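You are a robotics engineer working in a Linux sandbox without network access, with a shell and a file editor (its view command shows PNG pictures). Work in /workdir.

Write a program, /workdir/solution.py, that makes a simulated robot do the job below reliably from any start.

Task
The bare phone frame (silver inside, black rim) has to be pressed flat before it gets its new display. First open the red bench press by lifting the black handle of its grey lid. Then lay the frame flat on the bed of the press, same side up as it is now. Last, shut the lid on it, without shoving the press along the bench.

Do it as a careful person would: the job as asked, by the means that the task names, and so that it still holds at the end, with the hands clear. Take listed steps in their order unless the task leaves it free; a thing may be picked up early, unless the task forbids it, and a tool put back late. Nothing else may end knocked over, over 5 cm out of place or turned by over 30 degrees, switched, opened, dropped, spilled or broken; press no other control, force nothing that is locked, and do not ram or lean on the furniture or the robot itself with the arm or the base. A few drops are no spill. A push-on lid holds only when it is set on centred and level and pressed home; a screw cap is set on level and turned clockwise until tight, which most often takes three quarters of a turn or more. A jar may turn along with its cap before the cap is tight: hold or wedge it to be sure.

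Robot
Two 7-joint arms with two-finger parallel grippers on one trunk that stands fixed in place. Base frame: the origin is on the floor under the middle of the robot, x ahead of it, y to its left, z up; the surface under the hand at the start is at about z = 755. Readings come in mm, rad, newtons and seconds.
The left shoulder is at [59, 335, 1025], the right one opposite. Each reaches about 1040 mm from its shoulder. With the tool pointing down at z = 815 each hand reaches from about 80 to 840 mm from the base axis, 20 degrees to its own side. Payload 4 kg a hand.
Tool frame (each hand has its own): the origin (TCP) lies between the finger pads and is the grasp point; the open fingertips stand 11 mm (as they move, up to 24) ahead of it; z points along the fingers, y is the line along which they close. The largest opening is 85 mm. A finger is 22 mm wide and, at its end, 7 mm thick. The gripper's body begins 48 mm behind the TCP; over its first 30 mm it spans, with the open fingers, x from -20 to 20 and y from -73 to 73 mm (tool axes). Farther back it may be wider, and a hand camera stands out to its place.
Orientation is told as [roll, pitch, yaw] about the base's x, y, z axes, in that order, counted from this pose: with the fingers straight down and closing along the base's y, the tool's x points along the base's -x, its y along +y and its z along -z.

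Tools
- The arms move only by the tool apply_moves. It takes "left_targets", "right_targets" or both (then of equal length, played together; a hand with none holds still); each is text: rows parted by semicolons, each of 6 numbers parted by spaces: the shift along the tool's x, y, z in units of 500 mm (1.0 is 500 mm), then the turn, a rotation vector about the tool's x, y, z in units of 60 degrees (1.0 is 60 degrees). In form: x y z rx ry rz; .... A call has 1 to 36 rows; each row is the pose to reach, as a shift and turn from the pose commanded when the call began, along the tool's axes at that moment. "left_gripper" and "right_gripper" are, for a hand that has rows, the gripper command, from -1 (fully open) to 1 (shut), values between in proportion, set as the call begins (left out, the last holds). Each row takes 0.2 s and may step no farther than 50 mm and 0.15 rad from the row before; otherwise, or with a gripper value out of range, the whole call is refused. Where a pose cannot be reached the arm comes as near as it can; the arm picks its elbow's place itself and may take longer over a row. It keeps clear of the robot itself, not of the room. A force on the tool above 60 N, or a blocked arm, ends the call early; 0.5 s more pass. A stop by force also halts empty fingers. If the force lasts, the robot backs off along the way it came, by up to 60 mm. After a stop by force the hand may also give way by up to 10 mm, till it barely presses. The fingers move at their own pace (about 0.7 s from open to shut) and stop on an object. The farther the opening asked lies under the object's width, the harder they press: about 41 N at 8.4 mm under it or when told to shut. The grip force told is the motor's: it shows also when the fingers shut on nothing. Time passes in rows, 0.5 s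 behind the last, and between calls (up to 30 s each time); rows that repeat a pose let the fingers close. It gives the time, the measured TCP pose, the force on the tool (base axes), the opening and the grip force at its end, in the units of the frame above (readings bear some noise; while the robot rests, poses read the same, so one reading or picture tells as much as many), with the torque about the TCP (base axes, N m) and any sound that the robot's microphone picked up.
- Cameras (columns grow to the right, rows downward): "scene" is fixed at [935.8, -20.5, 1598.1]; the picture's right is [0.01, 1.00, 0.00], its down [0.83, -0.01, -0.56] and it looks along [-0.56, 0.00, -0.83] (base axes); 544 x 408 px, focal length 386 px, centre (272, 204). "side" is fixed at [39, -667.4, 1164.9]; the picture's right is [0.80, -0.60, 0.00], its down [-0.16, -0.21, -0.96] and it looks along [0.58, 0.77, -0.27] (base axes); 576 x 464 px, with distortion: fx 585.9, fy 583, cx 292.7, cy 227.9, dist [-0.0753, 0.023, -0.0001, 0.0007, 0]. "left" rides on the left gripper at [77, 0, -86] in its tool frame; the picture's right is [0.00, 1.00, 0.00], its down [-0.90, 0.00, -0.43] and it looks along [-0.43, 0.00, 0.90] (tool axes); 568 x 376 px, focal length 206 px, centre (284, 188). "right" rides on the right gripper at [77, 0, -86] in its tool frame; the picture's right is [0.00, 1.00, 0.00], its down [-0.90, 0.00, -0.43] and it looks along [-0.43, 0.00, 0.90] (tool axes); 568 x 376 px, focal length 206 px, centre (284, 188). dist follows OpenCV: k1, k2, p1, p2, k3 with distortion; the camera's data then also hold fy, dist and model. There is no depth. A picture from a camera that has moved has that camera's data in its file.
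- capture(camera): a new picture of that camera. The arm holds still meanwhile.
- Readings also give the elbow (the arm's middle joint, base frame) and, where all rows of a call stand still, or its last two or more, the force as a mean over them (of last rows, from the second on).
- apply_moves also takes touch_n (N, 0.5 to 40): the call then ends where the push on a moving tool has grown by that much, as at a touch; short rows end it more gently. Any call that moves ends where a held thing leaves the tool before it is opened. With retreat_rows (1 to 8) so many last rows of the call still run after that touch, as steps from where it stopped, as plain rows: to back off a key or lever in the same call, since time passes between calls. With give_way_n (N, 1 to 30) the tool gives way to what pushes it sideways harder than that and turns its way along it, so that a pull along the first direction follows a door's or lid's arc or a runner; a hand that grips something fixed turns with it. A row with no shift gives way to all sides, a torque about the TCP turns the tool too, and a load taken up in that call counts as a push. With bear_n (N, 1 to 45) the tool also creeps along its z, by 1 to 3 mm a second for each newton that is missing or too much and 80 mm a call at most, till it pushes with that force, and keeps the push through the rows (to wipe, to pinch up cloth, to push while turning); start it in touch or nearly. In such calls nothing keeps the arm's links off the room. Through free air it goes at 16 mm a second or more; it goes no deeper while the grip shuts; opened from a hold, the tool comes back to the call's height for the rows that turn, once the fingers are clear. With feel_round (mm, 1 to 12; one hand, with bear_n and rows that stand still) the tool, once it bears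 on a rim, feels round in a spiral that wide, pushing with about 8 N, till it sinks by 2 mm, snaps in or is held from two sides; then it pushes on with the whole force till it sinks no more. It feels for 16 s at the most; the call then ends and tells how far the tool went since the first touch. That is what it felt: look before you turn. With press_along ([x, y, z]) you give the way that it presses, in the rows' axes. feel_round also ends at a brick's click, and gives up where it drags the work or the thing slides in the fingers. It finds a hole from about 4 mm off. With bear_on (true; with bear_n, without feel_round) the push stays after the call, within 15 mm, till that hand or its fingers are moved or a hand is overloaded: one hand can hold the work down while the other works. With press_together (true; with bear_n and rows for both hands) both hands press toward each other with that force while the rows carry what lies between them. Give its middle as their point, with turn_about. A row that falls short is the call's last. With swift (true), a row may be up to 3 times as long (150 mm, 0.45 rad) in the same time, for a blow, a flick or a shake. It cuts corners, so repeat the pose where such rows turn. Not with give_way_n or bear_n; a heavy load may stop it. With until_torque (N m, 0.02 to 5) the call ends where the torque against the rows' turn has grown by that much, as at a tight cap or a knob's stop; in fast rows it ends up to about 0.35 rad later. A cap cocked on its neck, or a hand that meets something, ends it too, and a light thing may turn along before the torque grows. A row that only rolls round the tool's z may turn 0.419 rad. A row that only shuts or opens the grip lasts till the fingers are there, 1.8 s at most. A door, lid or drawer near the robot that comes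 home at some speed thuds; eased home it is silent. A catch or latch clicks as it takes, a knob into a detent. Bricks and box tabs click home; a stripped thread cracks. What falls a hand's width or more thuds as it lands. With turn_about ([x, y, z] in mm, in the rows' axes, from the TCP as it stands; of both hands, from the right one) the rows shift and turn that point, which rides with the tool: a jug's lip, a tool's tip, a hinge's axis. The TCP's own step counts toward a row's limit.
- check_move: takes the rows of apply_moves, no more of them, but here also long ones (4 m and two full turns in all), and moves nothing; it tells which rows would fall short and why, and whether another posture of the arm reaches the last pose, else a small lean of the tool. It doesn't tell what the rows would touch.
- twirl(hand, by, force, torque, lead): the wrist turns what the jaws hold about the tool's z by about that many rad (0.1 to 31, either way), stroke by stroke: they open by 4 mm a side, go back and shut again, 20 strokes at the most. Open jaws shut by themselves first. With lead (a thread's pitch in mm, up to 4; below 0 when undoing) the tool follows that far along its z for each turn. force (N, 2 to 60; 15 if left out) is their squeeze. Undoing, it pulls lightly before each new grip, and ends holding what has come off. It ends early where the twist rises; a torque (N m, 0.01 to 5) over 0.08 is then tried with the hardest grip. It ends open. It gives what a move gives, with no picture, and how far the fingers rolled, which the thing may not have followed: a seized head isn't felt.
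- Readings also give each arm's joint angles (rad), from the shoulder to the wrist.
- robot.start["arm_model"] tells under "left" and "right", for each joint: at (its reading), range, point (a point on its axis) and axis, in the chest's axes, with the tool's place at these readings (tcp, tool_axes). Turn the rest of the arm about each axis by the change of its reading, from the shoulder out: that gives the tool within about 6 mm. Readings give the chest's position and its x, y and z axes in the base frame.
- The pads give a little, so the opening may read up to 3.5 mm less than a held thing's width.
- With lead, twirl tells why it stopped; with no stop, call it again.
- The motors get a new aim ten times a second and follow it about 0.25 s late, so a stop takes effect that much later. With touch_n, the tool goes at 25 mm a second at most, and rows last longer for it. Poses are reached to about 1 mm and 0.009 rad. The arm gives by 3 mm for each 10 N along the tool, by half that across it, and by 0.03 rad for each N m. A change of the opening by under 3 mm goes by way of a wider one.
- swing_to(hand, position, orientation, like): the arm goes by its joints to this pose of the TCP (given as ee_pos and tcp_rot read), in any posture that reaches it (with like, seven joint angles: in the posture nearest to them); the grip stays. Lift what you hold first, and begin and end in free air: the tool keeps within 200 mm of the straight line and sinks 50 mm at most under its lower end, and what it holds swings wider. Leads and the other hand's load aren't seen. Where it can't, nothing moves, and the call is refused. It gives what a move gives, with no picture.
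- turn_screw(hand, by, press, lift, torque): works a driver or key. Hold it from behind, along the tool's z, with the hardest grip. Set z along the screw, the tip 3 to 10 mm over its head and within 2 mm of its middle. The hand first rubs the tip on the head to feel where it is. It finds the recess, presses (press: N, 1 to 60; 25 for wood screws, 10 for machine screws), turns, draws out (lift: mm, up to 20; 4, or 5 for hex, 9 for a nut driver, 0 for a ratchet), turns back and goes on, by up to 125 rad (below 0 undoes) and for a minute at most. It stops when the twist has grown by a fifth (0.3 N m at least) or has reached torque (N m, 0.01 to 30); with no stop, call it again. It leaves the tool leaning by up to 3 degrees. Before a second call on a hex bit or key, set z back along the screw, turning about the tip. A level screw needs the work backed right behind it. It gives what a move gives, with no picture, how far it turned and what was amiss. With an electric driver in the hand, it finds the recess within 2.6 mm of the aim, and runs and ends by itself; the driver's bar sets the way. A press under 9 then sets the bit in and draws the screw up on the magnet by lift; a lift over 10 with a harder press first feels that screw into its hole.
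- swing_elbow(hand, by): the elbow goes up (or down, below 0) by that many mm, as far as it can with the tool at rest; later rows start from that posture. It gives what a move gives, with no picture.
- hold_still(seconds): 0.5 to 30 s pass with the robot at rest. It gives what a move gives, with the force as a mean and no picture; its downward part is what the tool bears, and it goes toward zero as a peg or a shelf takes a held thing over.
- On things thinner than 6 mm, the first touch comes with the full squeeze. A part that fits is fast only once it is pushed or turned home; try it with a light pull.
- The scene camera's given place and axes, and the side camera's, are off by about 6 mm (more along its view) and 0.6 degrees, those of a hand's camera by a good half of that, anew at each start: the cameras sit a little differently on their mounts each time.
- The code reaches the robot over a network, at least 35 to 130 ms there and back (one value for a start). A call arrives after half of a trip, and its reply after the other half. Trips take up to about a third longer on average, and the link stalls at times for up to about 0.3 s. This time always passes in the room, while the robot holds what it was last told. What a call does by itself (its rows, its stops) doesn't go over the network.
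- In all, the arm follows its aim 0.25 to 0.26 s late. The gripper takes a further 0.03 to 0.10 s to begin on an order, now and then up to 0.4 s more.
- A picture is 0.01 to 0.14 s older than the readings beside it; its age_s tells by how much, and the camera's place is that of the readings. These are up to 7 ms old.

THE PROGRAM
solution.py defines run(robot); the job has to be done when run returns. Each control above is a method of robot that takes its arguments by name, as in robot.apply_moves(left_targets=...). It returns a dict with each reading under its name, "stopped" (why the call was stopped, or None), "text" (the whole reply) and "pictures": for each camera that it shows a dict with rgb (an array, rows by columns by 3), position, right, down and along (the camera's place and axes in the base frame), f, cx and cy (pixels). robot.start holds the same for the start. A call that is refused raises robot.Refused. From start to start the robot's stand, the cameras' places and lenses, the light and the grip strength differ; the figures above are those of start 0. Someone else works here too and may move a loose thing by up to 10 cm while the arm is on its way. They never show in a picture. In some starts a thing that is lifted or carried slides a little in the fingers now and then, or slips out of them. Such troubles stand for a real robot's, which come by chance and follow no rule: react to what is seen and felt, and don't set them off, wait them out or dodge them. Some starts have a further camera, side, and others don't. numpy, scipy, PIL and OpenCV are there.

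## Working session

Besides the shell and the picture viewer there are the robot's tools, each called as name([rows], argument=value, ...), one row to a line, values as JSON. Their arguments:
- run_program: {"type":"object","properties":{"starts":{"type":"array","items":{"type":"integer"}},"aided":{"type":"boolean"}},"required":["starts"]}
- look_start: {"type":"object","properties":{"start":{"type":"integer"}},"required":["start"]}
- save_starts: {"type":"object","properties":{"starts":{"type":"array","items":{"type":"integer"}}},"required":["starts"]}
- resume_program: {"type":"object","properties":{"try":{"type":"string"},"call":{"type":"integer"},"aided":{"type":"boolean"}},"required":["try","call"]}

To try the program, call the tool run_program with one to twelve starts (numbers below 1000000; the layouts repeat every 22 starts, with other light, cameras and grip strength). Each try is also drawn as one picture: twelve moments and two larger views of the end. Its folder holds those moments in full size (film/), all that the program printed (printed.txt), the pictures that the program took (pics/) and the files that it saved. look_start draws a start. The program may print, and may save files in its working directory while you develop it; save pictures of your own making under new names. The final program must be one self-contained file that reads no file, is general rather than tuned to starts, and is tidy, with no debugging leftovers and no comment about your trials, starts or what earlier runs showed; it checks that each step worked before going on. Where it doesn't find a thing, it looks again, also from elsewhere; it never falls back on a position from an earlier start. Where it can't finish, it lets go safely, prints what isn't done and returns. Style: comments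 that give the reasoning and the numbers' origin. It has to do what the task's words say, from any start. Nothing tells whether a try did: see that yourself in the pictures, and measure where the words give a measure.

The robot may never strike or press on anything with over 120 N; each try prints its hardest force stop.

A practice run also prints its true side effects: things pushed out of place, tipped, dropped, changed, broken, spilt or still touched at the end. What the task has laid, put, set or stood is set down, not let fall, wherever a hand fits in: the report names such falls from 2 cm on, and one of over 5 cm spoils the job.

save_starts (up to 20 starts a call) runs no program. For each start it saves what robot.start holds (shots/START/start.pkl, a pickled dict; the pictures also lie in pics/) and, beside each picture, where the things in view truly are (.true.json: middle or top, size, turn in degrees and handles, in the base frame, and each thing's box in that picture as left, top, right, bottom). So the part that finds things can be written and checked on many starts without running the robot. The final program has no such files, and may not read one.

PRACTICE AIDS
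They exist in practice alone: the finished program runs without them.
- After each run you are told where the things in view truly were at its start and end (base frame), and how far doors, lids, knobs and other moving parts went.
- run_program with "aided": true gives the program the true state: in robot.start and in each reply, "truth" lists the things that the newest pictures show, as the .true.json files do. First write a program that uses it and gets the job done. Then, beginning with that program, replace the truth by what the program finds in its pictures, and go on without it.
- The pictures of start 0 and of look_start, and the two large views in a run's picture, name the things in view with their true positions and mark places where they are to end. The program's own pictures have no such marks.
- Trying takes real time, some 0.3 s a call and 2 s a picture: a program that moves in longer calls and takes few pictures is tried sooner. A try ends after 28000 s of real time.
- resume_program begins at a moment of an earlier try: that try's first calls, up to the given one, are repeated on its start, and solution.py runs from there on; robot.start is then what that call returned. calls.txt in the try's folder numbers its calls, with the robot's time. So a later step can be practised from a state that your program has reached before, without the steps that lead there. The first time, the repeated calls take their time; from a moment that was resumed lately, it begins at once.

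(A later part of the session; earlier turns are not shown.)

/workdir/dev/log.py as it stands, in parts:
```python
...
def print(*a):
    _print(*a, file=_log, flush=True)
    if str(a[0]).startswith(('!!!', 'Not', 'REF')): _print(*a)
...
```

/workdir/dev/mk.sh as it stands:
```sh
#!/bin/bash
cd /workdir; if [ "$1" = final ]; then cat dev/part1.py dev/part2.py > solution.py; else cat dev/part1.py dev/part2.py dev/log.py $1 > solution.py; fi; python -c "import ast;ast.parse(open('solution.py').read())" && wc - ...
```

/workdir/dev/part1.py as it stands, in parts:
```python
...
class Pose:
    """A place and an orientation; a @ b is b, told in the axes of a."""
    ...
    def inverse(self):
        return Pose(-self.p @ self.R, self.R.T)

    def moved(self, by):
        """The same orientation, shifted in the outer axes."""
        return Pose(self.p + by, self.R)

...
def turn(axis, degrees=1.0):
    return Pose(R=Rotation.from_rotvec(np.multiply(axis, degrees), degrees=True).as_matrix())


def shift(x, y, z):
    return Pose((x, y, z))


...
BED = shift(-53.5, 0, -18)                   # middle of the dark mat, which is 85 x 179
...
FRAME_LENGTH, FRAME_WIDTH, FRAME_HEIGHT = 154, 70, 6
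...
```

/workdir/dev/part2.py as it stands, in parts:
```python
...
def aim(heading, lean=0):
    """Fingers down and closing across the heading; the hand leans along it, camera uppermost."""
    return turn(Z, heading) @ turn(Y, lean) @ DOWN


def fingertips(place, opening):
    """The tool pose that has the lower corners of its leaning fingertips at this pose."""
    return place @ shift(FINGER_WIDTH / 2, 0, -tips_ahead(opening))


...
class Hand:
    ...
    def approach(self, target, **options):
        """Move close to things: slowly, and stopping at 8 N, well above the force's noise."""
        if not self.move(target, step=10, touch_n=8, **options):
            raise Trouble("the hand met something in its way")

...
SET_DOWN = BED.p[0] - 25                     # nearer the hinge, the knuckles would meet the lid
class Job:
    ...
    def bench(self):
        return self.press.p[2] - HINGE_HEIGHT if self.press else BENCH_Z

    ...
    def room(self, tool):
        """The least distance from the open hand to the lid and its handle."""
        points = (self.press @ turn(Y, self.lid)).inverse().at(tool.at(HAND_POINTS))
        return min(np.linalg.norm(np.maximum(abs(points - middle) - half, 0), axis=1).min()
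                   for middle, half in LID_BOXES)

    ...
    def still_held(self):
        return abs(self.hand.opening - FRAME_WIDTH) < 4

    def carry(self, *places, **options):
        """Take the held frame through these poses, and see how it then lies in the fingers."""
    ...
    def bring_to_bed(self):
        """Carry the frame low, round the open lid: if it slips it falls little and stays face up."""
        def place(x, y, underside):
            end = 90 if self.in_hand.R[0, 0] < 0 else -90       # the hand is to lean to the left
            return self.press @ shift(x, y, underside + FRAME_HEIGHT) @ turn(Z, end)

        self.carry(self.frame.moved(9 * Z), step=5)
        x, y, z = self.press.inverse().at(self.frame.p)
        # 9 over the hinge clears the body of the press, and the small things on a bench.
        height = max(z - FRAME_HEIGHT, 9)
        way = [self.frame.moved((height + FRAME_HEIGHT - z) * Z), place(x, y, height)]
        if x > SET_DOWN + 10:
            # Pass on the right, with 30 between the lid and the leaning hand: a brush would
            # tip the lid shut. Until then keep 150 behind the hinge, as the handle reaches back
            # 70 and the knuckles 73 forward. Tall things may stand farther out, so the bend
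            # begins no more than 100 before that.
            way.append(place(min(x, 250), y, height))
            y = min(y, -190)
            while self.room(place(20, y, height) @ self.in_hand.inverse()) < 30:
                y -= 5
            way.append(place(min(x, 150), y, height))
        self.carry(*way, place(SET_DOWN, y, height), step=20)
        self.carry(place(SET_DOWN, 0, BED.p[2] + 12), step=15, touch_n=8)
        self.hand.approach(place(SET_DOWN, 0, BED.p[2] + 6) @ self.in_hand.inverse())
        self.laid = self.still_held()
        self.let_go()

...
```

```bash
cd /workdir; cat dev/log.py; echo ------; cat dev/drop.py; echo -----; cat dev/ids.py; echo ----; cat dev/off.py; ls runs
```

```text
# ======================= development logging (not part of the final program)
import pickle as _pk, time as _time, inspect as _insp
np.set_printoptions(suppress=True, precision=1, linewidth=220)
_print = print; _log = open('log.txt', 'w')
def print(*a):
    _print(*a, file=_log, flush=True)
    if str(a[0]).startswith(('!!!', 'Not', 'REF')): _print(*a)
class _Spy:
    def __init__(s, robot):
        s.r = robot; s.start = robot.start; s.Refused = robot.Refused; s.n = 0; s.last = robot.start; s.tr = None
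    def who(s):
        names = [f.function for f in _insp.stack(0)[2:9]]
        return '<'.join(n for n in names if n not in ('play', 'wrapped', 'repeat', 'run', '<module>', '_run', '<listcomp>', '<genexpr>', '_run_code', '_run_module_as_main'))[:44]
    def truth(s, r):
        T = {t['name']: t for t in r.get('truth', [])}
        f, l, b = T.get('phone frame'), T.get('press lid'), T.get('bonding press')
        return '%s | %s' % (f and (f['centre'], f['yaw'], f['tilt']), l and (l['pivot'], b and b['yaw'], l['now'])) if T else ''
    def apply_moves(s, **k):
        try: r = s.r.apply_moves(**k)
        except s.Refused as e:
            print('REFUSED', e); raise
        s.last = r; h = 'left' if 'left_targets' in k else 'right'
        notes = [l[:150] for l in r['text'].split('\n') if l.startswith('heard') or 'reach' in l]
        print('%6.1f %-44s n%-2d %s rot%s F%s w%.1f g%.0f q%s %s %s' % (r['time'], s.who(), k[h + '_targets'].count(';') + 1, np.array(r[h + '_ee_pos']), np.degrees(r[h + '_tcp_rot']).round(), np.array(r[h + '_force']).round(), r[h + '_width'], r[h + '_grip_force'], np.array(r[h + '_joint angles']), ('STOP:' + r['stopped'][11:90]) if r['stopped'] else '', notes or ''))
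        return r
    def capture(s, camera):
        r = s.r.capture(camera=camera)
        _pk.dump(dict(pictures={camera: dict(r['pictures'][camera])}, truth=r.get('truth', []), who=s.who(), reading={k: v for k, v in dict(s.last).items() if k.startswith('left')}, mount=(_job[0].hand.mount.p, _job[0].hand.mount.R)), open('v%02d_%s.pkl' % (s.n, camera), 'wb'))
        print('   pic v%02d %s %s TRUE %s' % (s.n, camera, s.who(), s.truth(r))); s.n += 1
        return r
    def __getattr__(s, k): return getattr(s.r, k)
_fit = fit
def fit(views, edges, *a, **k):
    f = _fit(views, edges, *a, **k)
    if edges is not FRAME_PLATE and edges is not FRAME_DETAILS:
        print('      fit %s %s yaw %.1f tilt %.1f lid %.1f q %.2f' % ('frame' if edges is FRAME_DETAILS else 'press', f.pose.p, f.pose.yaw, f.pose.tilt, f.lid, f.quality), (f.mount.p, f.mount.rotvec) if k.get('calibrate') else '')
    return f
_ff = fit_frame
def fit_frame(*a):
    f = _ff(*a); print('      fit frame %s yaw %.1f tilt %.1f roll %.1f q %.2f' % (f.pose.p, f.pose.yaw, f.pose.tilt, f.pose.roll, f.quality)); return f
_sweep = sweep
def sweep(view, edges, *a, **k):
    P = _sweep(view, edges, *a, **k); print('      sweep', 'frame' if edges is FRAME_PLATE else 'press', [(p.p.round().tolist(), round(p.yaw)) for p in P]); return P
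_tinit = Trouble.__init__
def _ti(s, *a): print('!!! TROUBLE', *a); _tinit(s, *a)
Trouble.__init__ = _ti
_job = []
_jinit = Job.__init__
def _ji(s, *a): _jinit(s, *a); _job.append(s)
Job.__init__ = _ji
_run = run
def run(robot):
    _run(_Spy(robot))
------

# ---- dev harness: let the frame go at chosen places, and watch the recovery
def _start_no(robot):
    me = np.r_[robot.start['left_ee_pos'], robot.start['right_ee_pos']]
    return min(_IDS, key=lambda i: np.abs(me - _IDS[i]).max())
_bring = Job.bring_to_bed
def _bring2(self):
    if not hasattr(self, 'drops'): self.drops = list(DROPS[_start_no(self.robot)]); self.t0 = None
    if self.t0: _print('   recovered after %.0f s' % (self.hand.reply['time'] - self.t0)); self.t0 = None
    if not self.drops: return _bring(self)
    x2, y2, *yaw = self.drops[0]
    def place(x, y, underside, yaw=0):
        end = 90 if self.in_hand.R[0, 0] < 0 else -90
        return self.press @ shift(x, y, underside + FRAME_HEIGHT) @ turn(Z, end + yaw)
    self.carry(self.frame.moved(9 * Z), step=5)
    print('   in hand', self.in_hand.p, 'roll', (self.hand.pose.inverse() @ self.frame).R[1, 2])
    x, y, z = self.press.inverse().at(self.frame.p)
    h = max(z - 6, 9)
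    way = [self.frame.moved((h + 6 - z) * Z), place(x, y, h)]
    if x > -40 > x2: way += [place(min(x, 150), -190, 9), place(SET_DOWN, -190, 9)]
    self.carry(*way, place(x2, y2, 9 if x2 > -40 else np.interp(y2, (-190, 0), (9, -6)), *yaw), step=20)
    self.drops.pop(0)
    self.hand.grip(85); self.holding = None
    self.hand.move(self.hand.pose.moved(40 * Z))
    r = self.robot.capture(camera='left'); T = [t for t in r['truth'] if t['name'] == 'phone frame']
    _print('DROP at', (x2, y2), '->', T and (np.round(T[0]['centre'] - self.press.p).tolist(), T[0]['yaw'], T[0]['tilt']))
    print('#### DROP', x2, y2)
    self.t0 = self.hand.reply['time']
Job.bring_to_bed = _bring2
_drag = Job.drag
def _drag2(self):
    _print('   drag: roll %.0f misses %d' % (self.frame.roll, self.misses)); _drag(self)
Job.drag = _drag2
_rep = Job.repeat
def _rep2(self, step, rounds, troubles):
    if step.__name__ == 'shut_lid' and NO_SHUT: return
    return _rep(self, step, 40, 14)
Job.repeat = _rep2
NO_SHUT = True
-----
_IDS = {0: [431, 160, 1069, 420, -186, 1116], 1: [429, 165, 1062, 468, -277, 1064], 2: [499, 215, 1018, 432, -158, 1058], 3: [490, 234, 1063, 509, -190, 1019], 4: [439, 138, 1050, 455, -298, 1036], 5: [481, 252, 1035, 413, -202, 1104], 6: [421, 184, 1076, 514, -176, 1020], 7: [510, 188, 1009, 523, -347, 1012], 8: [422, 182, 1082, 509, -190, 1018], 9: [514, 179, 1011, 441, -131, 1054], 10: [436, 145, 1056, 489, -236, 1025], 11: [429, 167, 1079, 515, -174, 1030], 12: [514, 176, 1017, 404, -220, 1107], 13: [433, 155, 1074, 418, -192, 1082], 14: [443, 124, 1052, 409, -210, 1080], 15: [488, 240, 1028, 442, -129, 1077], 16: [438, 140, 1108, 401, -226, 1093], 17: [412, 204, 1082, 438, -140, 1118], 18: [426, 172, 1080, 512, -182, 1044], 19: [406, 216, 1098, 418, -192, 1102], 20: [426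, 173, 1084, 434, -151, 1111], 21: [432, 158, 1079, 522, -149, 1011], 22: [512, 182, 1035, 421, -185, 1100], 23: [438, 140, 1077, 470, -272, 1066], 24: [478, 259, 1078, 414, -201, 1097], 25: [471, 272, 1072, 418, -192, 1101], 26: [522, 152, 1010, 454, -299, 1102], 27: [430, 163, 1064, 422, -184, 1106], 28: [474, 267, 1079, 436, -148, 1056], 29: [422, 183, 1072, 453, -300, 1059], 30: [502, 206, 1026, 416, -197, 1106], 31: [479, 256, 1079, 515, -174, 1026], 32: [441, 129, 1107, 472, -269, 1036], 33: [513, 179, 1039, 430, -163, 1055], 34: [427, 169, 1060, 421, -185, 1094], 35: [484, 248, 1042, 506, -197, 1043], 36: [432, 158, 1072, 453, -301, 1029], 37: [469, 274, 1072, 441, -130, 1072], 38: [431, 160, 1056, 500, -214, 1026], 39: [495, 225, 1025, 435, -150, 1100]}
----
import sys,pickle,glob,time,re
exec(open('/workdir/dev/part1.py').read()+open('/workdir/dev/part2.py').read())
np.set_printoptions(suppress=True,precision=1,linewidth=200)
def V(f,mount=None):
    d=pickle.load(open(f,'rb')); (cam,p),=d['pictures'].items(); r=d['reading']
    if cam=='left':
        T=Pose(r['left_ee_pos'],Rotation.from_euler('xyz',r['left_tcp_rot']).as_matrix())@DOWN
        v=View(p,mount or Pose(*d['mount']),T,r['left_width'])
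    else: v=View(p)
    v.rgb=p['rgb']; v.truth={t['name']:t for t in d['truth']}; v.who=d['who']; v.f=f
    l=v.truth.get('press lid'); v.press=l and Pose(l['pivot']); v.lid=l and l['now']
    t=v.truth.get('phone frame'); v.frame=t and Pose(np.add(t['centre'],(0,0,3)))@turn(Z,t['yaw']); v.ftilt=t and t['tilt']
    return v
def draw(v,edges,pose,lid=0,k=2):
    im=cv2.resize(v.rgb[:,:,::-1],None,fx=k,fy=k,interpolation=cv2.INTER_CUBIC).copy()
    px,n,seen=v.trace(edges,pose,lid); sp,_,found,_=v.find(edges,pose,lid,1.5)
    for p,s,f,q in zip(px,seen,found,sp):
        cv2.circle(im,tuple(int(x) for x in (p+.5)*k),1+k//3,((0,255,0) if np.hypot(*(p-q))<.8 else (0,255,255)) if f else (0,0,255) if s else (255,0,0),-1)
    return im
def sh(f): return '%s yaw %.1f tilt %.1f lid %.1f q %.2f'%(f.pose.p,f.pose.yaw,f.pose.tilt,f.lid,f.quality)
003_start0
004_start0
005_start0
006_start0
007_start1
008_start2
008_start3
008_start4
008_start5
008_start6
008_start7
009_start10
009_start3
009_start6
009_start7
009_start8
009_start9
010_start7
010_start9
011_start0
011_start1
011_start2
011_start4
```

View /workdir/start0/pics/000_scene.png

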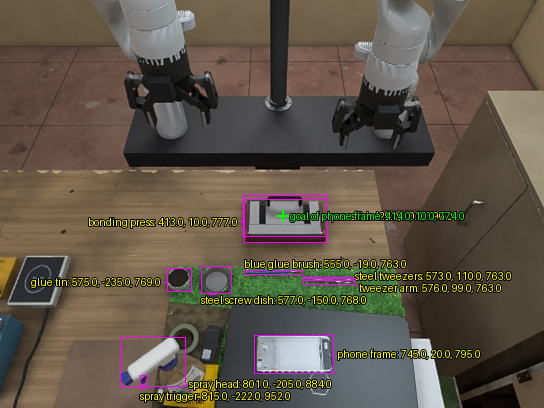

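```bash
cd /workdir; ls runs/010_start9 | head -50; cat runs/010_start9/log.txt | cut -c1-200 | head -150
```

```text
calls.txt
film
film.png
log.txt
pics
printed.txt
solution.py
v00_left.pkl
v01_left.pkl
v02_left.pkl
v03_left.pkl
v04_left.pkl
v05_left.pkl
v06_left.pkl
v07_left.pkl
v08_left.pkl
v09_left.pkl
v10_left.pkl
v11_left.pkl
v12_left.pkl
v13_left.pkl
v14_left.pkl
v15_left.pkl
v16_left.pkl
v17_left.pkl
v18_left.pkl
v19_left.pkl
v20_left.pkl
v21_left.pkl
v22_left.pkl
   2.9 move                                         n8  [ 381.1 -420.4 1101.4] rot[ 0. -0.  0.] F[ 0.  0. -0.] w85.0 g0 q[-1.4  0.3 -1.5  1.6  0.3  1.5  3.1]  
   3.7 move<travel<travel<look_from<wide_views<find n1  [ 513.5  178.5 1011.4] rot[ 0. -0.  0.] F[ 1. -0. -0.] w85.3 g0 q[-0.2  0.6 -0.9  1.4  0.4  1.4  2.4]  
   7.1 move<travel<travel<look_from<wide_views<find n14 [ 539.8  118.3 1084.4] rot[-0. 25. 90.] F[-1. -1.  0.] w85.3 g0 q[-0.2  0.5 -0.6  1.3 -0.1  1.3  1.2]  
   pic v00 left look<look_from<wide_views<find_press<open_li TRUE ([745.0, 20.0, 795.0], 90.0, 0) | ([467.0, 10.0, 792.0], -90.0, -4.0)
      fit press [570.4   3.2 803.7] yaw 0.4 tilt 0.0 lid -13.0 q 0.10 
      sweep press [([464.0, 8.0, 792.0], 0), ([372.0, 8.0, 792.0], 180), ([340.0, 8.0, 792.0], 180)]
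      fit press [467.5  10.  802. ] yaw 0.5 tilt 0.0 lid -5.3 q 0.71 
   9.3 move<travel<travel<look_from<find_press<open n1  [ 539.9  118.7 1083.9] rot[-0. 25. 90.] F[-1.  0.  1.] w85.3 g0 q[-0.2  0.5 -0.6  1.3 -0.1  1.3  1.2]  
  12.7 move<travel<travel<look_from<find_press<open n14 [414.5  12.2 950.9] rot[-0.  1. -0.] F[0. 0. 0.] w85.3 g0 q[ 0.2  0.6 -0.8  1.5  0.5  1.2  2. ]  
   pic v01 left look<look_from<find_press<open_lid TRUE ([745.0, 20.0, 795.0], 90.0, 0) | ([467.0, 10.0, 792.0], -90.0, -4.0)
      fit press [462.1  11.4 799.8] yaw 0.1 tilt 0.0 lid -4.6 q 0.88 
  13.8 move<travel<travel<look_from<find_press<open n1  [414.3  12.7 951.2] rot[ 0.  0. -0.] F[-1.  0.  0.] w85.3 g0 q[ 0.2  0.6 -0.8  1.5  0.5  1.2  2. ]  
  17.1 move<travel<travel<look_from<find_press<open n13 [407.6  10.4 945.4] rot[ 0.  0. 90.] F[-1. -1. -0.] w85.3 g0 q[ 0.5  0.5 -0.4  1.6  0.2  1.1  0.6]  
   pic v02 left look<look_from<find_press<open_lid TRUE ([745.0, 20.0, 795.0], 90.0, 0) | ([467.0, 10.0, 792.0], -90.0, -4.0)
      fit press [465.7   5.9 799.9] yaw 0.1 tilt 0.0 lid -4.6 q 0.76 
  18.2 move<travel<travel<look_from<find_press<open n1  [407.8  10.4 945.2] rot[ 0.  0. 90.] F[0. 0. 0.] w85.3 g0 q[ 0.5  0.5 -0.4  1.6  0.2  1.1  0.6]  
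  20.1 move<travel<travel<look_from<find_press<open n6  [412.4 111.  933.9] rot[-1. 40. 90.] F[ 0. -1.  0.] w85.3 g0 q[-0.6  0.6 -0.9  2.1 -0.4  0.6  1.7]  
  21.7 move<approach<travel<travel<look_from<find_p n3  [410.8 114.2 908.6] rot[ 0. 40. 90.] F[ 0. -0.  1.] w85.3 g0 q[-0.6  0.6 -0.9  2.1 -0.4  0.5  1.7]  
   pic v03 left look<look_from<find_press<open_lid TRUE ([745.0, 20.0, 795.0], 90.0, 0) | ([467.0, 10.0, 792.0], -90.0, -4.0)
      fit press [465.3  12.1 800.9] yaw 0.3 tilt 0.0 lid -4.9 q 0.79 
      fit press [466.7  10.5 791.9] yaw 0.1 tilt 0.0 lid -4.5 q 0.83 (array([-3. ,  1.3,  9.1]), array([0.1, 0.4, 0.1]))
  23.4 move<travel<travel<look_from<see_press<swing n1  [412.2 114.1 935.4] rot[ 0. 40. 90.] F[-0.  0. -1.] w85.3 g0 q[-0.6  0.6 -0.9  2.1 -0.4  0.6  1.7]  
  24.8 move<travel<travel<look_from<see_press<swing n3  [446.5  64.9 950.7] rot[ 0. 20. 90.] F[-1. -1.  0.] w85.3 g0 q[-0.   0.5 -0.6  1.8 -0.1  0.8  1.1]  
   pic v04 left look<look_from<see_press<swing_lid<open_lid TRUE ([745.0, 20.0, 795.0], 90.0, 0) | ([467.0, 10.0, 792.0], -90.0, -4.0)
      fit press [466.5  10.3 791.9] yaw 0.0 tilt 0.0 lid -4.1 q 0.71 
  26.2 move<travel<travel<swing_lid<open_lid        n1  [446.7  65.3 950.7] rot[ 0. 20. 90.] F[ 0.  0. -2.] w85.3 g0 q[-0.   0.5 -0.6  1.8 -0.1  0.8  1.1]  
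  27.8 move<travel<travel<swing_lid<open_lid        n5  [369.5  10.8 936.3] rot[-20.   0.  90.] F[-1.  0. -1.] w28.2 g0 q[ 0.9  0.3 -0.1  1.9  0.5  0.8  0.2]  
  31.5 move<approach<travel<travel<swing_lid<open_l n8  [369.1  11.1 860.3] rot[-20.  -0.  90.] F[-1. -1.  0.] w28.2 g0 q[ 1.   0.5 -0.   2.   0.6  0.5  0.1]  
  33.4 move<approach<swing_lid<open_lid             n4  [378.2   9.4 830. ] rot[-20.  -0.  90.] F[ 0. -0.  1.] w28.2 g0 q[1.  0.5 0.  2.  0.7 0.5 0. ]  
  35.0 grip<swing_lid<open_lid                      n4  [379.7   9.6 830.6] rot[-20.  -0.  90.] F[1. 1. 0.] w9.7 g23 q[1.  0.5 0.  2.  0.7 0.5 0. ]  
  38.1 lead_lid<swing_lid<open_lid                  n12 [386.1   9.5 844.5] rot[-16.  -0.  90.] F[-2. -2. -7.] w9.7 g23 q[ 0.9  0.5 -0.1  2.   0.5  0.6  0.2]  
  43.5 lead_lid<swing_lid<open_lid                  n24 [520.4   9.8 876. ] rot[16.  1. 89.] F[ 2. -2.  1.] w10.1 g23 q[ 0.4  1.  -0.4  1.   0.1  1.5  0.9]  
  48.3 lead_lid<swing_lid<open_lid                  n21 [532.1   9.8 866.3] rot[20.  1. 90.] F[ 1. -4.  3.] w10.1 g23 q[ 0.4  1.  -0.4  0.8  0.1  1.6  1. ]  
  50.1 grip<let_go<swing_lid<open_lid               n4  [531.5  11.2 864.1] rot[20. -0. 90.] F[ 0. -1. -0.] w28.2 g0 q[ 0.4  1.  -0.4  0.8  0.1  1.6  0.9]  
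  51.6 move<let_go<swing_lid<open_lid               n4  [541.5  11.4 892.1] rot[20. -0. 90.] F[ 0. -0. -0.] w28.2 g0 q[ 0.4  1.1 -0.4  0.7  0.1  1.7  0.9]  
  52.6 move<travel<travel<look_from<see_press<swing n2  [541.3  13.1 933.4] rot[20. -0. 90.] F[-0. -1. -0.] w28.2 g0 q[ 0.4  1.  -0.4  0.7  0.1  1.8  0.9]  
  54.5 move<travel<travel<look_from<see_press<swing n5  [446.6  65.4 953.8] rot[-0. 20. 90.] F[ 0.  0. -1.] w85.2 g0 q[-0.   0.4 -0.6  1.8 -0.1  0.8  1.1]  
   pic v05 left look<look_from<see_press<swing_lid<open_lid TRUE ([745.0, 20.0, 795.0], 90.0, 0) | ([467.0, 10.0, 792.0], -90.0, 110.0)
      fit press [466.9  10.1 791.9] yaw 0.1 tilt 0.0 lid 108.6 q 0.84 
  55.9 move<travel<travel<look_from<wide_views<plac n1  [446.4  65.1 953.5] rot[ 0. 20. 90.] F[-0.  1.  1.] w85.2 g0 q[-0.   0.4 -0.6  1.8 -0.1  0.8  1.1]  
  57.5 move<travel<travel<look_from<wide_views<plac n5  [ 543.1  117.7 1083.2] rot[ 0. 25. 90.] F[ 0.  0. -0.] w85.2 g0 q[-0.2  0.5 -0.6  1.2 -0.2  1.3  1.3]  
   pic v06 left look<look_from<wide_views<places<find_frame< TRUE ([745.0, 20.0, 795.0], 90.0, 0) | ([467.0, 10.0, 792.0], -90.0, 110.0)
      fit frame [579.  -18.2 743.6] yaw -173.4 tilt 35.1 roll -8.9 q 0.00
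      sweep frame [([740.0, 8.0, 800.0], -90), ([740.0, 20.0, 800.0], 90), ([816.0, -212.0, 755.0], 125)]
      fit frame [738.8  21.9 803.9] yaw 90.5 tilt 1.8 roll -0.7 q 0.87
  60.7 move<travel<travel<look_from<find_frame<lay_ n1  [ 542.5  117.3 1083.2] rot[ 0. 25. 90.] F[-2. -1.  0.] w85.2 g0 q[-0.2  0.5 -0.6  1.2 -0.2  1.3  1.3]  
  62.7 move<travel<travel<look_from<find_frame<lay_ n7  [736.6  89.2 935. ] rot[ 0. 35. 90.] F[ 0. -0.  1.] w85.2 g0 q[-0.   1.1 -0.5  0.6 -0.1  1.4  1.4]  
  65.2 move<approach<travel<travel<look_from<find_f n5  [740.1  83.3 894.4] rot[ 0. 35. 90.] F[ 1. -0.  0.] w85.2 g0 q[-0.   1.2 -0.5  0.7 -0.1  1.3  1.4]  
   pic v07 left look<look_from<find_frame<lay_frame TRUE ([745.0, 20.0, 795.0], 90.0, 0) | ([467.0, 10.0, 792.0], None, 110.0)
      fit frame [744.1  20.9 798.3] yaw 89.9 tilt 0.9 roll 0.6 q 1.00
  69.0 move<approach<pick_up<lay_frame              n8  [745.9  19.1 860.7] rot[ 1. 35. 91.] F[ 1.  0. -0.] w80.2 g0 q[ 0.1  1.2 -0.5  0.6 -0.1  1.3  1.4]  
   pic v08 left look<pick_up<lay_frame TRUE ([745.0, 20.0, 795.0], 90.0, 0) | ([467.0, 10.0, 792.0], None, 110.0)
      fit frame [744.3  20.4 798.4] yaw 90.0 tilt 0.8 roll 0.8 q 1.00
  71.4 move<approach<pick_up<lay_frame              n4  [743.6  17.7 823.5] rot[ 1. 35. 91.] F[-0. -0. -1.] w79.9 g0 q[ 0.1  1.3 -0.5  0.6 -0.1  1.2  1.4]  
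   pic v09 left look<pick_up<lay_frame TRUE ([745.0, 20.0, 795.0], 90.0, 0) | ([467.0, 10.0, 792.0], None, 110.0)
      fit frame [744.8  20.2 797.4] yaw 90.0 tilt 0.6 roll 0.6 q 1.00
  72.6 move<approach<pick_up<lay_frame              n1  [745.5  19.  821.3] rot[ 1. 35. 90.] F[-0. -0.  0.] w80.5 g0 q[ 0.1  1.3 -0.5  0.6 -0.1  1.2  1.4]  
  75.0 move<pick_up<lay_frame                       n9  [744.7  18.  809.2] rot[ 1. 35. 91.] F[0. 1. 1.] w80.5 g0 q[ 0.1  1.3 -0.5  0.6 -0.1  1.2  1.4] STOP:row 9 (left hand): the force on the tool ch
  75.8 move<pick_up<lay_frame                       n1  [743.6  21.9 813.3] rot[ 1. 35. 91.] F[-1. -1.  0.] w80.5 g0 q[ 0.1  1.3 -0.5  0.6 -0.1  1.2  1.4]  
  77.4 grip<pick_up<lay_frame                       n4  [744.2  21.1 813.9] rot[ 1. 35. 91.] F[-0. -1.  2.] w70.4 g36 q[ 0.1  1.3 -0.5  0.6 -0.1  1.2  1.4]  
  78.4 move<carry<bring_to_bed<lay_frame            n2  [745.   22.1 822.2] rot[ 1. 35. 91.] F[-0.  0. -1.] w70.4 g36 q[ 0.1  1.3 -0.5  0.6 -0.1  1.2  1.4]  
   pic v10 left look<carry<bring_to_bed<lay_frame TRUE ([745.0, 20.0, 803.0], 90.0, 0) | ([467.0, 10.0, 792.0], None, 110.0)
      fit frame [744.6  20.6 805.2] yaw 90.0 tilt 1.1 roll 1.1 q 0.96
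  81.5 move<carry<bring_to_bed<lay_frame            n27 [687.5 -76.  826.3] rot[-0. 35. 90.] F[-2.  0.  0.] w0.0 g28 q[ 0.2  1.2 -0.5  0.9 -0.1  0.9  1.3] STOP:row 10 (left hand): the held thing left 
!!! TROUBLE the frame slipped out or met something
  82.9 move<travel<travel<look_from<find_frame<lay_ n3  [686.  -77.1 937. ] rot[-1. 35. 90.] F[ 0. -1.  0.] w0.0 g28 q[ 0.2  1.1 -0.5  0.7 -0.1  1.1  1.2]  
  84.0 move<travel<travel<look_from<find_frame<lay_ n2  [686.7 -13.3 932. ] rot[-0. 35. 90.] F[-0.  0.  0.] w85.4 g0 q[ 0.1  1.  -0.5  0.9 -0.1  1.1  1.3]  
  86.0 move<approach<travel<travel<look_from<find_f n4  [687.1 -15.4 898.7] rot[ 0. 35. 90.] F[-0. -0.  0.] w85.4 g0 q[ 0.1  1.1 -0.5  0.9 -0.1  1.1  1.3]  
   pic v11 left look<look_from<find_frame<lay_frame TRUE ([719.0, -19.0, 795.0], 89.0, 0) | ([467.0, 10.0, 792.0], None, 110.0)
      fit frame [688.1 -70.9 856.1] yaw 82.3 tilt 32.6 roll 17.9 q 0.18
      sweep frame [([715.0, -33.0, 800.0], -90), ([803.0, -205.0, 774.0], 115), ([759.0, -173.0, 761.0], 175)]
      fit frame [718.1 -18.6 798. ] yaw 89.4 tilt 1.8 roll -1.7 q 1.00
  90.3 move<approach<pick_up<lay_frame              n5  [716.8 -19.6 860. ] rot[-2. 35. 89.] F[-0.  1. -0.] w79.9 g0 q[ 0.1  1.2 -0.5  0.8 -0.1  1.1  1.4]  
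   pic v12 left look<pick_up<lay_frame TRUE ([719.0, -19.0, 795.0], 89.0, 0) | ([467.0, 10.0, 792.0], None, 110.0)
      fit frame [718.7 -18.5 798.4] yaw 89.4 tilt 0.5 roll 0.5 q 1.00
  92.7 move<approach<pick_up<lay_frame              n4  [717.8 -19.7 824.5] rot[ 1. 35. 89.] F[1. 0. 0.] w79.9 g0 q[ 0.1  1.2 -0.5  0.7 -0.1  1.1  1.4]  
   pic v13 left look<pick_up<lay_frame TRUE ([719.0, -19.0, 795.0], 89.0, 0) | ([467.0, 10.0, 792.0], None, 110.0)
      fit frame [718.9 -18.5 797.2] yaw 89.5 tilt 0.6 roll 0.6 q 0.96
  94.1 move<approach<pick_up<lay_frame              n1  [721.2 -20.8 820.3] rot[ 1. 35. 90.] F[ 1.  0. -1.] w79.9 g0 q[ 0.1  1.2 -0.5  0.7 -0.1  1.1  1.4]  
  96.5 move<pick_up<lay_frame                       n9  [718.7 -20.4 808.7] rot[ 0. 35. 90.] F[1. 0. 1.] w80.1 g0 q[ 0.1  1.2 -0.5  0.7 -0.1  1.   1.4] STOP:row 9 (left hand): the force on the tool ch
  97.3 move<pick_up<lay_frame                       n1  [719.5 -18.5 812.6] rot[ 1. 35. 90.] F[0. 0. 1.] w79.5 g0 q[ 0.1  1.3 -0.5  0.7 -0.1  1.1  1.4]  
  98.9 grip<pick_up<lay_frame                       n4  [719.6 -18.1 813.4] rot[ 1. 35. 90.] F[ 0. -1.  3.] w70.4 g37 q[ 0.1  1.3 -0.5  0.7 -0.1  1.1  1.4]  
  99.9 move<carry<bring_to_bed<lay_frame            n2  [719.9 -17.6 821.4] rot[ 1. 35. 90.] F[ 0. -0.  0.] w70.4 g36 q[ 0.1  1.2 -0.5  0.7 -0.1  1.1  1.4]  
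   pic v14 left look<carry<bring_to_bed<lay_frame TRUE ([720.0, -18.0, 803.0], 90.0, 0) | ([467.0, 10.0, 792.0], None, 110.0)
      fit frame [719.9 -18.4 805.1] yaw 89.5 tilt 0.4 roll 0.4 q 0.96
 106.1 move<carry<bring_to_bed<lay_frame            n25 [ 387.6 -193.5  822.3] rot[ 1. 34. 90.] F[-0.  0.  1.] w70.4 g37 q[ 0.5  0.8 -0.5  1.7 -0.2  0.2  1. ]  
   pic v15 left look<carry<bring_to_bed<lay_frame TRUE ([387.0, -194.0, 803.0], 90.0, 1) | ([467.0, 10.0, 792.0], -90.0, 110.0)
      fit frame [ 386.8 -193.7  805.5] yaw 90.0 tilt 0.2 roll 0.1 q 0.96
 110.1 move<carry<bring_to_bed<lay_frame            n14 [389.7  10.2 807.4] rot[ 1. 34. 90.] F[-0. -1. -1.] w70.4 g36 q[-0.1  0.8 -0.8  2.1 -0.   0.1  1.2]  
   pic v16 left look<carry<bring_to_bed<lay_frame TRUE ([390.0, 10.0, 789.0], 90.0, 0) | ([467.0, 10.0, 792.0], -90.0, 110.0)
      fit frame [389.7  10.1 791.2] yaw 90.1 tilt 0.1 roll -0.0 q 0.96
 111.5 move<approach<bring_to_bed<lay_frame         n1  [388.4  10.  803.5] rot[ 1. 34. 90.] F[-0.  0. -0.] w70.4 g36 q[-0.1  0.8 -0.8  2.1 -0.   0.1  1.2]  
 112.7 move<let_go<bring_to_bed<lay_frame           n10 [388.3   9.4 796.7] rot[ 1. 35. 91.] F[-0. -0.  1.] w70.4 g36 q[-0.1  0.9 -0.8  2.1  0.   0.1  1.2] STOP:row 3 (left hand): the force on the too
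 114.3 grip<let_go<bring_to_bed<lay_frame           n4  [389.3   9.1 796.7] rot[ 1. 35. 91.] F[ 2. -1.  1.] w78.0 g0 q[-0.1  0.9 -0.8  2.1  0.   0.1  1.2]  
 115.8 move<travel<travel<look_from<find_frame<lay_ n4  [389.2   9.4 939.3] rot[ 1. 35. 91.] F[ 0. -1. -0.] w78.0 g0 q[-0.3  0.6 -1.   2.  -0.1  0.5  1.1]  
 116.8 move<travel<travel<look_from<find_frame<lay_ n2  [386.1  70.7 933. ] rot[-0. 35. 90.] F[0. 1. 0.] w85.0 g0 q[-0.5  0.6 -1.1  2.1 -0.1  0.5  1.2]  
 119.9 move<approach<travel<travel<look_from<find_f n7  [389.8  74.6 870.4] rot[ 0. 35. 90.] F[-1.  0. -1.] w85.0 g0 q[-0.4  0.7 -1.   2.2 -0.   0.3  1.3]  
   pic v17 left look<look_from<find_frame<lay_frame TRUE ([388.0, 9.0, 778.0], 90.0, 0) | ([467.0, 10.0, 792.0], -90.0, 110.0)
      fit frame [388.1   9.7 781.8] yaw 90.0 tilt 0.7 roll 0.4 q 1.00
      fit press [467.1  10.  791.9] yaw 0.1 tilt 0.0 lid 120.5 q 0.45 
 121.4 move<travel<travel<look_from<see_press<lay_f n2  [385.8  75.4 932. ] rot[-0. 35. 90.] F[ 0.  0. -1.] w85.0 g0 q[-0.6  0.6 -1.1  2.1 -0.1  0.5  1.3]  
 122.7 move<travel<travel<look_from<see_press<lay_f n3  [450.4  67.9 954.8] rot[ 0. 20. 90.] F[ 0. -0. -0.] w85.0 g0 q[-0.2  0.5 -0.8  1.7  0.1  0.9  1. ]  
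   pic v18 left look<look_from<see_press<lay_frame TRUE ([388.0, 9.0, 778.0], 90.0, 0) | ([467.0, 10.0, 792.0], -90.0, 110.0)
      fit press [466.7  10.5 791.9] yaw 0.0 tilt 0.0 lid 108.9 q 0.58 
      fit press [466.7  10.5 791.9] yaw 0.0 tilt 0.0 lid 108.8 q 0.58 
      sweep press [([359.0, 10.0, 792.0], 180), ([467.0, 10.0, 792.0], 0), ([559.0, 18.0, 792.0], 0)]
      fit press [359.1  10.5 791.9] yaw 179.9 tilt 0.0 lid 106.9 q 0.56 
      fit press [466.7  10.5 791.9] yaw 0.0 tilt 0.0 lid 108.8 q 0.58 
      fit press [557.4  19.4 791.9] yaw 0.2 tilt 0.0 lid 108.2 q 0.14 
      sweep press [([359.0, 10.0, 792.0], 180), ([467.0, 10.0, 792.0], 0), ([559.0, 18.0, 792.0], 0)]
      fit press [359.1  10.5 791.9] yaw 179.9 tilt 0.0 lid 106.7 q 0.56 
      fit press [466.7  10.5 791.9] yaw 0.0 tilt 0.0 lid 108.8 q 0.58 
      fit press [557.4  19.4 791.9] yaw 0.2 tilt 0.0 lid 108.6 q 0.14 
 125.5 move<travel<travel<push<lay_frame            n1  [450.   68.  954.7] rot[ 0. 20. 90.] F[ 0.  0. -0.] w85.0 g0 q[-0.2  0.5 -0.8  1.7  0.1  0.9  1. ]  
 129.0 move<travel<travel<push<lay_frame            n14 [335.6   9.7 932.7] rot[ 0. -0.  0.] F[-0. -0. -1.] w60.1 g0 q[ 0.2  0.6 -1.   1.7  0.6  1.1  1.7]  
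 135.1 move<approach<travel<travel<push<lay_frame   n14 [332.6   8.6 794.9] rot[ 0.  0. -0.] F[ 0. -0.  0.] w60.1 g0 q[ 0.3  0.8 -0.8  1.9  0.8  0.8  1.5]  
 138.1 move<push<lay_frame                          n12 [359.9  10.2 793. ] rot[ 0.  0. -0.] F[ 0.  0. -1.] w60.1 g0 q[ 0.3  0.8 -0.8  1.8  0.8  0.8  1.6] STOP:row 12 (left hand): the force on the too
 138.9 move<push<lay_frame                          n1  [355.2  10.1 793.4] rot[ 0. -0. -0.] F[0. 0. 0.] w60.1 g0 q[ 0.3  0.8 -0.8  1.9  0.8  0.8  1.6]  
 140.4 move<travel<travel<look_from<find_frame<lay_ n4  [355.4   9.  936.4] rot[ 0. -0. -0.] F[ 0. -0. -0.] w60.1 g0 q[ 0.2  0.6 -1.   1.7  0.6  1.2  1.8]  
 143.8 move<travel<travel<look_from<find_frame<lay_ n14 [413.   73.9 934.1] rot[ 0. 35. 90.] F[ 1.  0. -0.] w85.1 g0 q[-0.5  0.6 -1.   2.  -0.1  0.6  1.3]  
 146.6 move<approach<travel<travel<look_from<find_f n6  [412.6  73.7 879.5] rot[-0. 35. 90.] F[ 0. -0. -1.] w85.1 g0 q[-0.4  0.7 -0.9  2.1 -0.1  0.4  1.3]  
   pic v19 left look<look_from<find_frame<lay_frame TRUE ([406.0, 9.0, 778.0], 90.0, 0) | ([467.0, 10.0, 792.0], -90.0, 110.0)
      fit frame [406.    9.7 782. ] yaw 89.9 tilt 0.6 roll 0.4 q 0.93
      fit press [466.9   9.7 791.9] yaw -0.0 tilt 0.0 lid 102.4 q 0.85 
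 148.2 move<travel<travel<push<lay_frame            n2  [413.3  71.1 936.1] rot[-0. 35. 90.] F[ 1. -0. -1.] w85.1 g0 q[-0.5  0.6 -1.   2.  -0.1  0.5  1.3]  
 151.6 move<travel<travel<push<lay_frame            n14 [351.5  11.7 934.3] rot[-0.  0. -0.] F[ 1. -1. -0.] w60.0 g0 q[ 0.2  0.6 -1.   1.7  0.6  1.1  1.8]  
 157.8 move<approach<travel<travel<push<lay_frame   n14 [351.5  12.6 794. ] rot[ 0.  0. -0.] F[ 0.  0. -1.] w60.0 g0 q[ 0.3  0.8 -0.8  1.9  0.8  0.8  1.6]  
 159.7 move<push<lay_frame                          n6  [366.7   7.7 796.1] rot[0. 0. 0.] F[0. 0. 1.] w60.0 g0 q[ 0.3  0.8 -0.8  1.8  0.8  0.9  1.6]  
 160.5 move<push<lay_frame                          n1  [362.6   8.4 794.7] rot[0. 0. 0.] F[ 0. -1. -0.] w60.0 g0 q[ 0.3  0.8 -0.8  1.8  0.8  0.8  1.6]  
 161.9 move<travel<travel<look_from<find_frame<lay_ n4  [360.    8.8 934.1] rot[0. 0. 0.] F[ 0.  0. -0.] w60.0 g0 q[ 0.2  0.6 -1.   1.7  0.6  1.2  1.8]  
 165.3 move<travel<travel<look_from<find_frame<lay_ n14 [416.7  71.7 937.9] rot[-0. 35. 90.] F[ 0. -1.  1.] w85.2 g0 q[-0.5  0.6 -1.   2.  -0.1  0.6  1.3]  
 168.2 move<approach<travel<travel<look_from<find_f n6  [412.1  73.7 878.8] rot[ 0. 35. 90.] F[0. 0. 0.] w85.2 g0 q[-0.4  0.7 -0.9  2.1 -0.1  0.4  1.3]  
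   pic v20 left look<look_from<find_frame<lay_frame TRUE ([413.0, 8.0, 778.0], 90.0, 0) | ([467.0, 10.0, 792.0], -90.0, 110.0)
      fit frame [413.    9.  782.6] yaw 90.4 tilt 1.3 roll 0.5 q 0.98
      fit press [467.3  10.1 791.9] yaw -0.0 tilt 0.0 lid 102.5 q 0.88 
 170.0 move<travel<travel<look_from<see_press<swing n2  [410.7  73.1 934.1] rot[ 0. 35. 90.] F[-0. -1.  1.] w85.2 g0 q[-0.5  0.6 -1.   2.  -0.1  0.6  1.3]  
 171.2 move<travel<travel<look_from<see_press<swing n3  [448.1  69.6 950.6] rot[ 0. 20. 90.] F[ 1. -1. -1.] w85.2 g0 q[-0.2  0.5 -0.8  1.8  0.1  0.8  1. ]  
   pic v21 left look<look_from<see_press<swing_lid<shut_lid TRUE ([413.0, 8.0, 778.0], 90.0, 0) | ([467.0, 10.0, 792.0], -90.0, 110.0)
      fit press [466.5  10.5 791.9] yaw 0.0 tilt 0.0 lid 108.7 q 0.98 
 172.5 move<travel<travel<swing_lid<shut_lid        n1  [447.8  69.3 950.6] rot[-0. 20. 90.] F[-0.  1. -0.] w85.2 g0 q[-0.2  0.5 -0.8  1.8  0.1  0.8  1. ]  
 174.3 move<travel<travel<swing_lid<shut_lid        n4  [542.1  12.2 937.5] rot[20.  0. 90.] F[-0. -0.  1.] w27.5 g0 q[ 0.4  1.  -0.4  0.6  0.2  1.8  0.9]  
 176.6 move<approach<travel<travel<swing_lid<shut_l n5  [543.2   9.2 892.3] rot[20.  0. 90.] F[-0. -1.  0.] w27.5 g0 q[ 0.4  1.1 -0.4  0.7  0.2  1.7  0.9]  
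 178.4 move<approach<swing_lid<shut_lid             n3  [530.7  10.4 866.3] rot[19.  0. 90.] F[1. 0. 1.] w27.5 g0 q[ 0.4  1.  -0.4  0.9  0.2  1.6  0.9]  
 180.1 grip<swing_lid<shut_lid                      n4  [531.7  10.2 865.7] rot[19.  0. 90.] F[3. 0. 1.] w10.3 g22 q[ 0.4  1.  -0.4  0.9  0.2  1.6  0.9]  
 182.5 lead_lid<swing_lid<shut_lid                  n9  [519.4  10.1 875. ] rot[16. -0. 90.] F[2. 1. 1.] w10.3 g22 q[ 0.4  1.  -0.4  1.   0.2  1.5  0.9]  
 187.9 lead_lid<swing_lid<shut_lid                  n24 [387.5   9.8 845.2] rot[-16.  -0.  90.] F[ 2.  3. -9.] w9.7 g22 q[ 0.8  0.5 -0.2  2.   0.6  0.6  0.1]  
 192.1 lead_lid<swing_lid<shut_lid                  n23 [382.    9.7 836.2] rot[-19.  -0.  90.] F[ 2.  1. -5.] w9.7 g22 q[ 0.9  0.5 -0.1  2.   0.7  0.5  0. ] STOP:row 17 (left hand): the force on the 
 193.9 grip<let_go<swing_lid<shut_lid               n4  [381.4   8.7 836.1] rot[-19.   0.  91.] F[ 0.  0. -0.] w28.2 g0 q[ 0.9  0.5 -0.1  2.   0.7  0.5  0. ]  
 195.2 move<let_go<swing_lid<shut_lid               n3  [369.9   7.9 865.1] rot[-19.   0.  91.] F[-1.  0. -0.] w28.2 g0 q[ 0.9  0.5 -0.1  2.   0.6  0.6  0. ]  
 196.2 move<travel<travel<look_from<see_press<swing n2  [370.6   7.3 934.8] rot[-19.   0.  91.] F[-1.  0.  1.] w28.2 g0 q[ 0.8  0.3 -0.2  1.9  0.5  0.8  0.2]  
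```

```bash
cd /workdir; python - <<'E'
s=open('dev/part2.py').read()
old=s[s.index("        # 9 over the hinge clears the body"):s.index("        self.laid = self.still_held()")]
new='''        # 9 over the hinge clears the body of the press, and the small things on a bench.
        height, low = max(z - FRAME_HEIGHT, 9), BED.p[2] + 12
        way = [self.frame.moved((height + FRAME_HEIGHT - z) * Z), place(x, y, height)]
        if x > BED.p[0] + 10:
            # Pass on the right, with 30 between the lid and the leaning hand: a brush would
            # tip the lid shut. Until then keep 150 behind the hinge, as the handle reaches back
            # 70 and the knuckles 73 forward. Tall things may stand farther out, so the bend
            # begins no more than 100 before that.
            way.append(place(min(x, 250), y, height))
            y = min(y, -190)
            while self.room(place(20, y, low) @ self.in_hand.inverse()) < 30:
                y -= 5
            way.append(place(min(x, 150), y, height))
        self.carry(*way, place(SET_DOWN, y, low), step=20)
        self.carry(place(SET_DOWN, 0, low), step=15, touch_n=8)
        self.hand.approach(place(SET_DOWN, 0, low - 6) @ self.in_hand.inverse())
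'''
open('dev/part2.py','w').write(s.replace(old,new))
E
cat > /tmp/t.py <<'E'
exec(open('/workdir/dev/off.py').read())
class R: 
    start={}
j=Job(R); j.press=Pose((467,10,792)); j.lid=109
for lean in (35,25,45,15):
    pinch=shift(0,0,-FRAME_HEIGHT)@aim(0,lean)
    ih=fingertips(pinch,70).inverse()
    def place(x,y,u): return j.press@shift(x,y,u+6)@turn(Z,90 if ih.R[0,0]<0 else -90)
    y=-190
    while j.room(place(20,y,-6)@ih.inverse())<30: y-=5
    pts=[(250,10,9),(150,y,9),(SET_DOWN,y,-6),(SET_DOWN,0,-6)]
    out=[]
    for a,b in zip(pts,pts[1:]):
        out.append([round(j.room(place(*(np.array(a)*(1-t)+np.array(b)*t))@ih.inverse())) for t in np.linspace(0,1,9)])
    print(lean,y,out)
E
python /tmp/t.py; dev/mk.sh
```

```text
35 -235 [[110, 98, 85, 73, 62, 64, 74, 80, 93], [93, 74, 59, 42, 36, 34, 43, 57, 77], [77, 54, 33, 16, 10, 10, 10, 10, 10]]
25 -205 [[110, 98, 85, 73, 63, 63, 70, 71, 80], [80, 64, 57, 41, 36, 35, 44, 58, 66], [66, 46, 28, 16, 12, 12, 12, 12, 12]]
45 -280 [[110, 98, 85, 73, 64, 75, 86, 96, 98], [98, 77, 61, 44, 37, 36, 44, 58, 78], [78, 65, 45, 21, 9, 8, 8, 8, 8]]
15 -190 [[110, 98, 85, 73, 65, 68, 71, 72, 81], [81, 65, 58, 48, 44, 44, 51, 59, 68], [68, 50, 32, 18, 13, 13, 13, 13, 13]]
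948 solution.py
```

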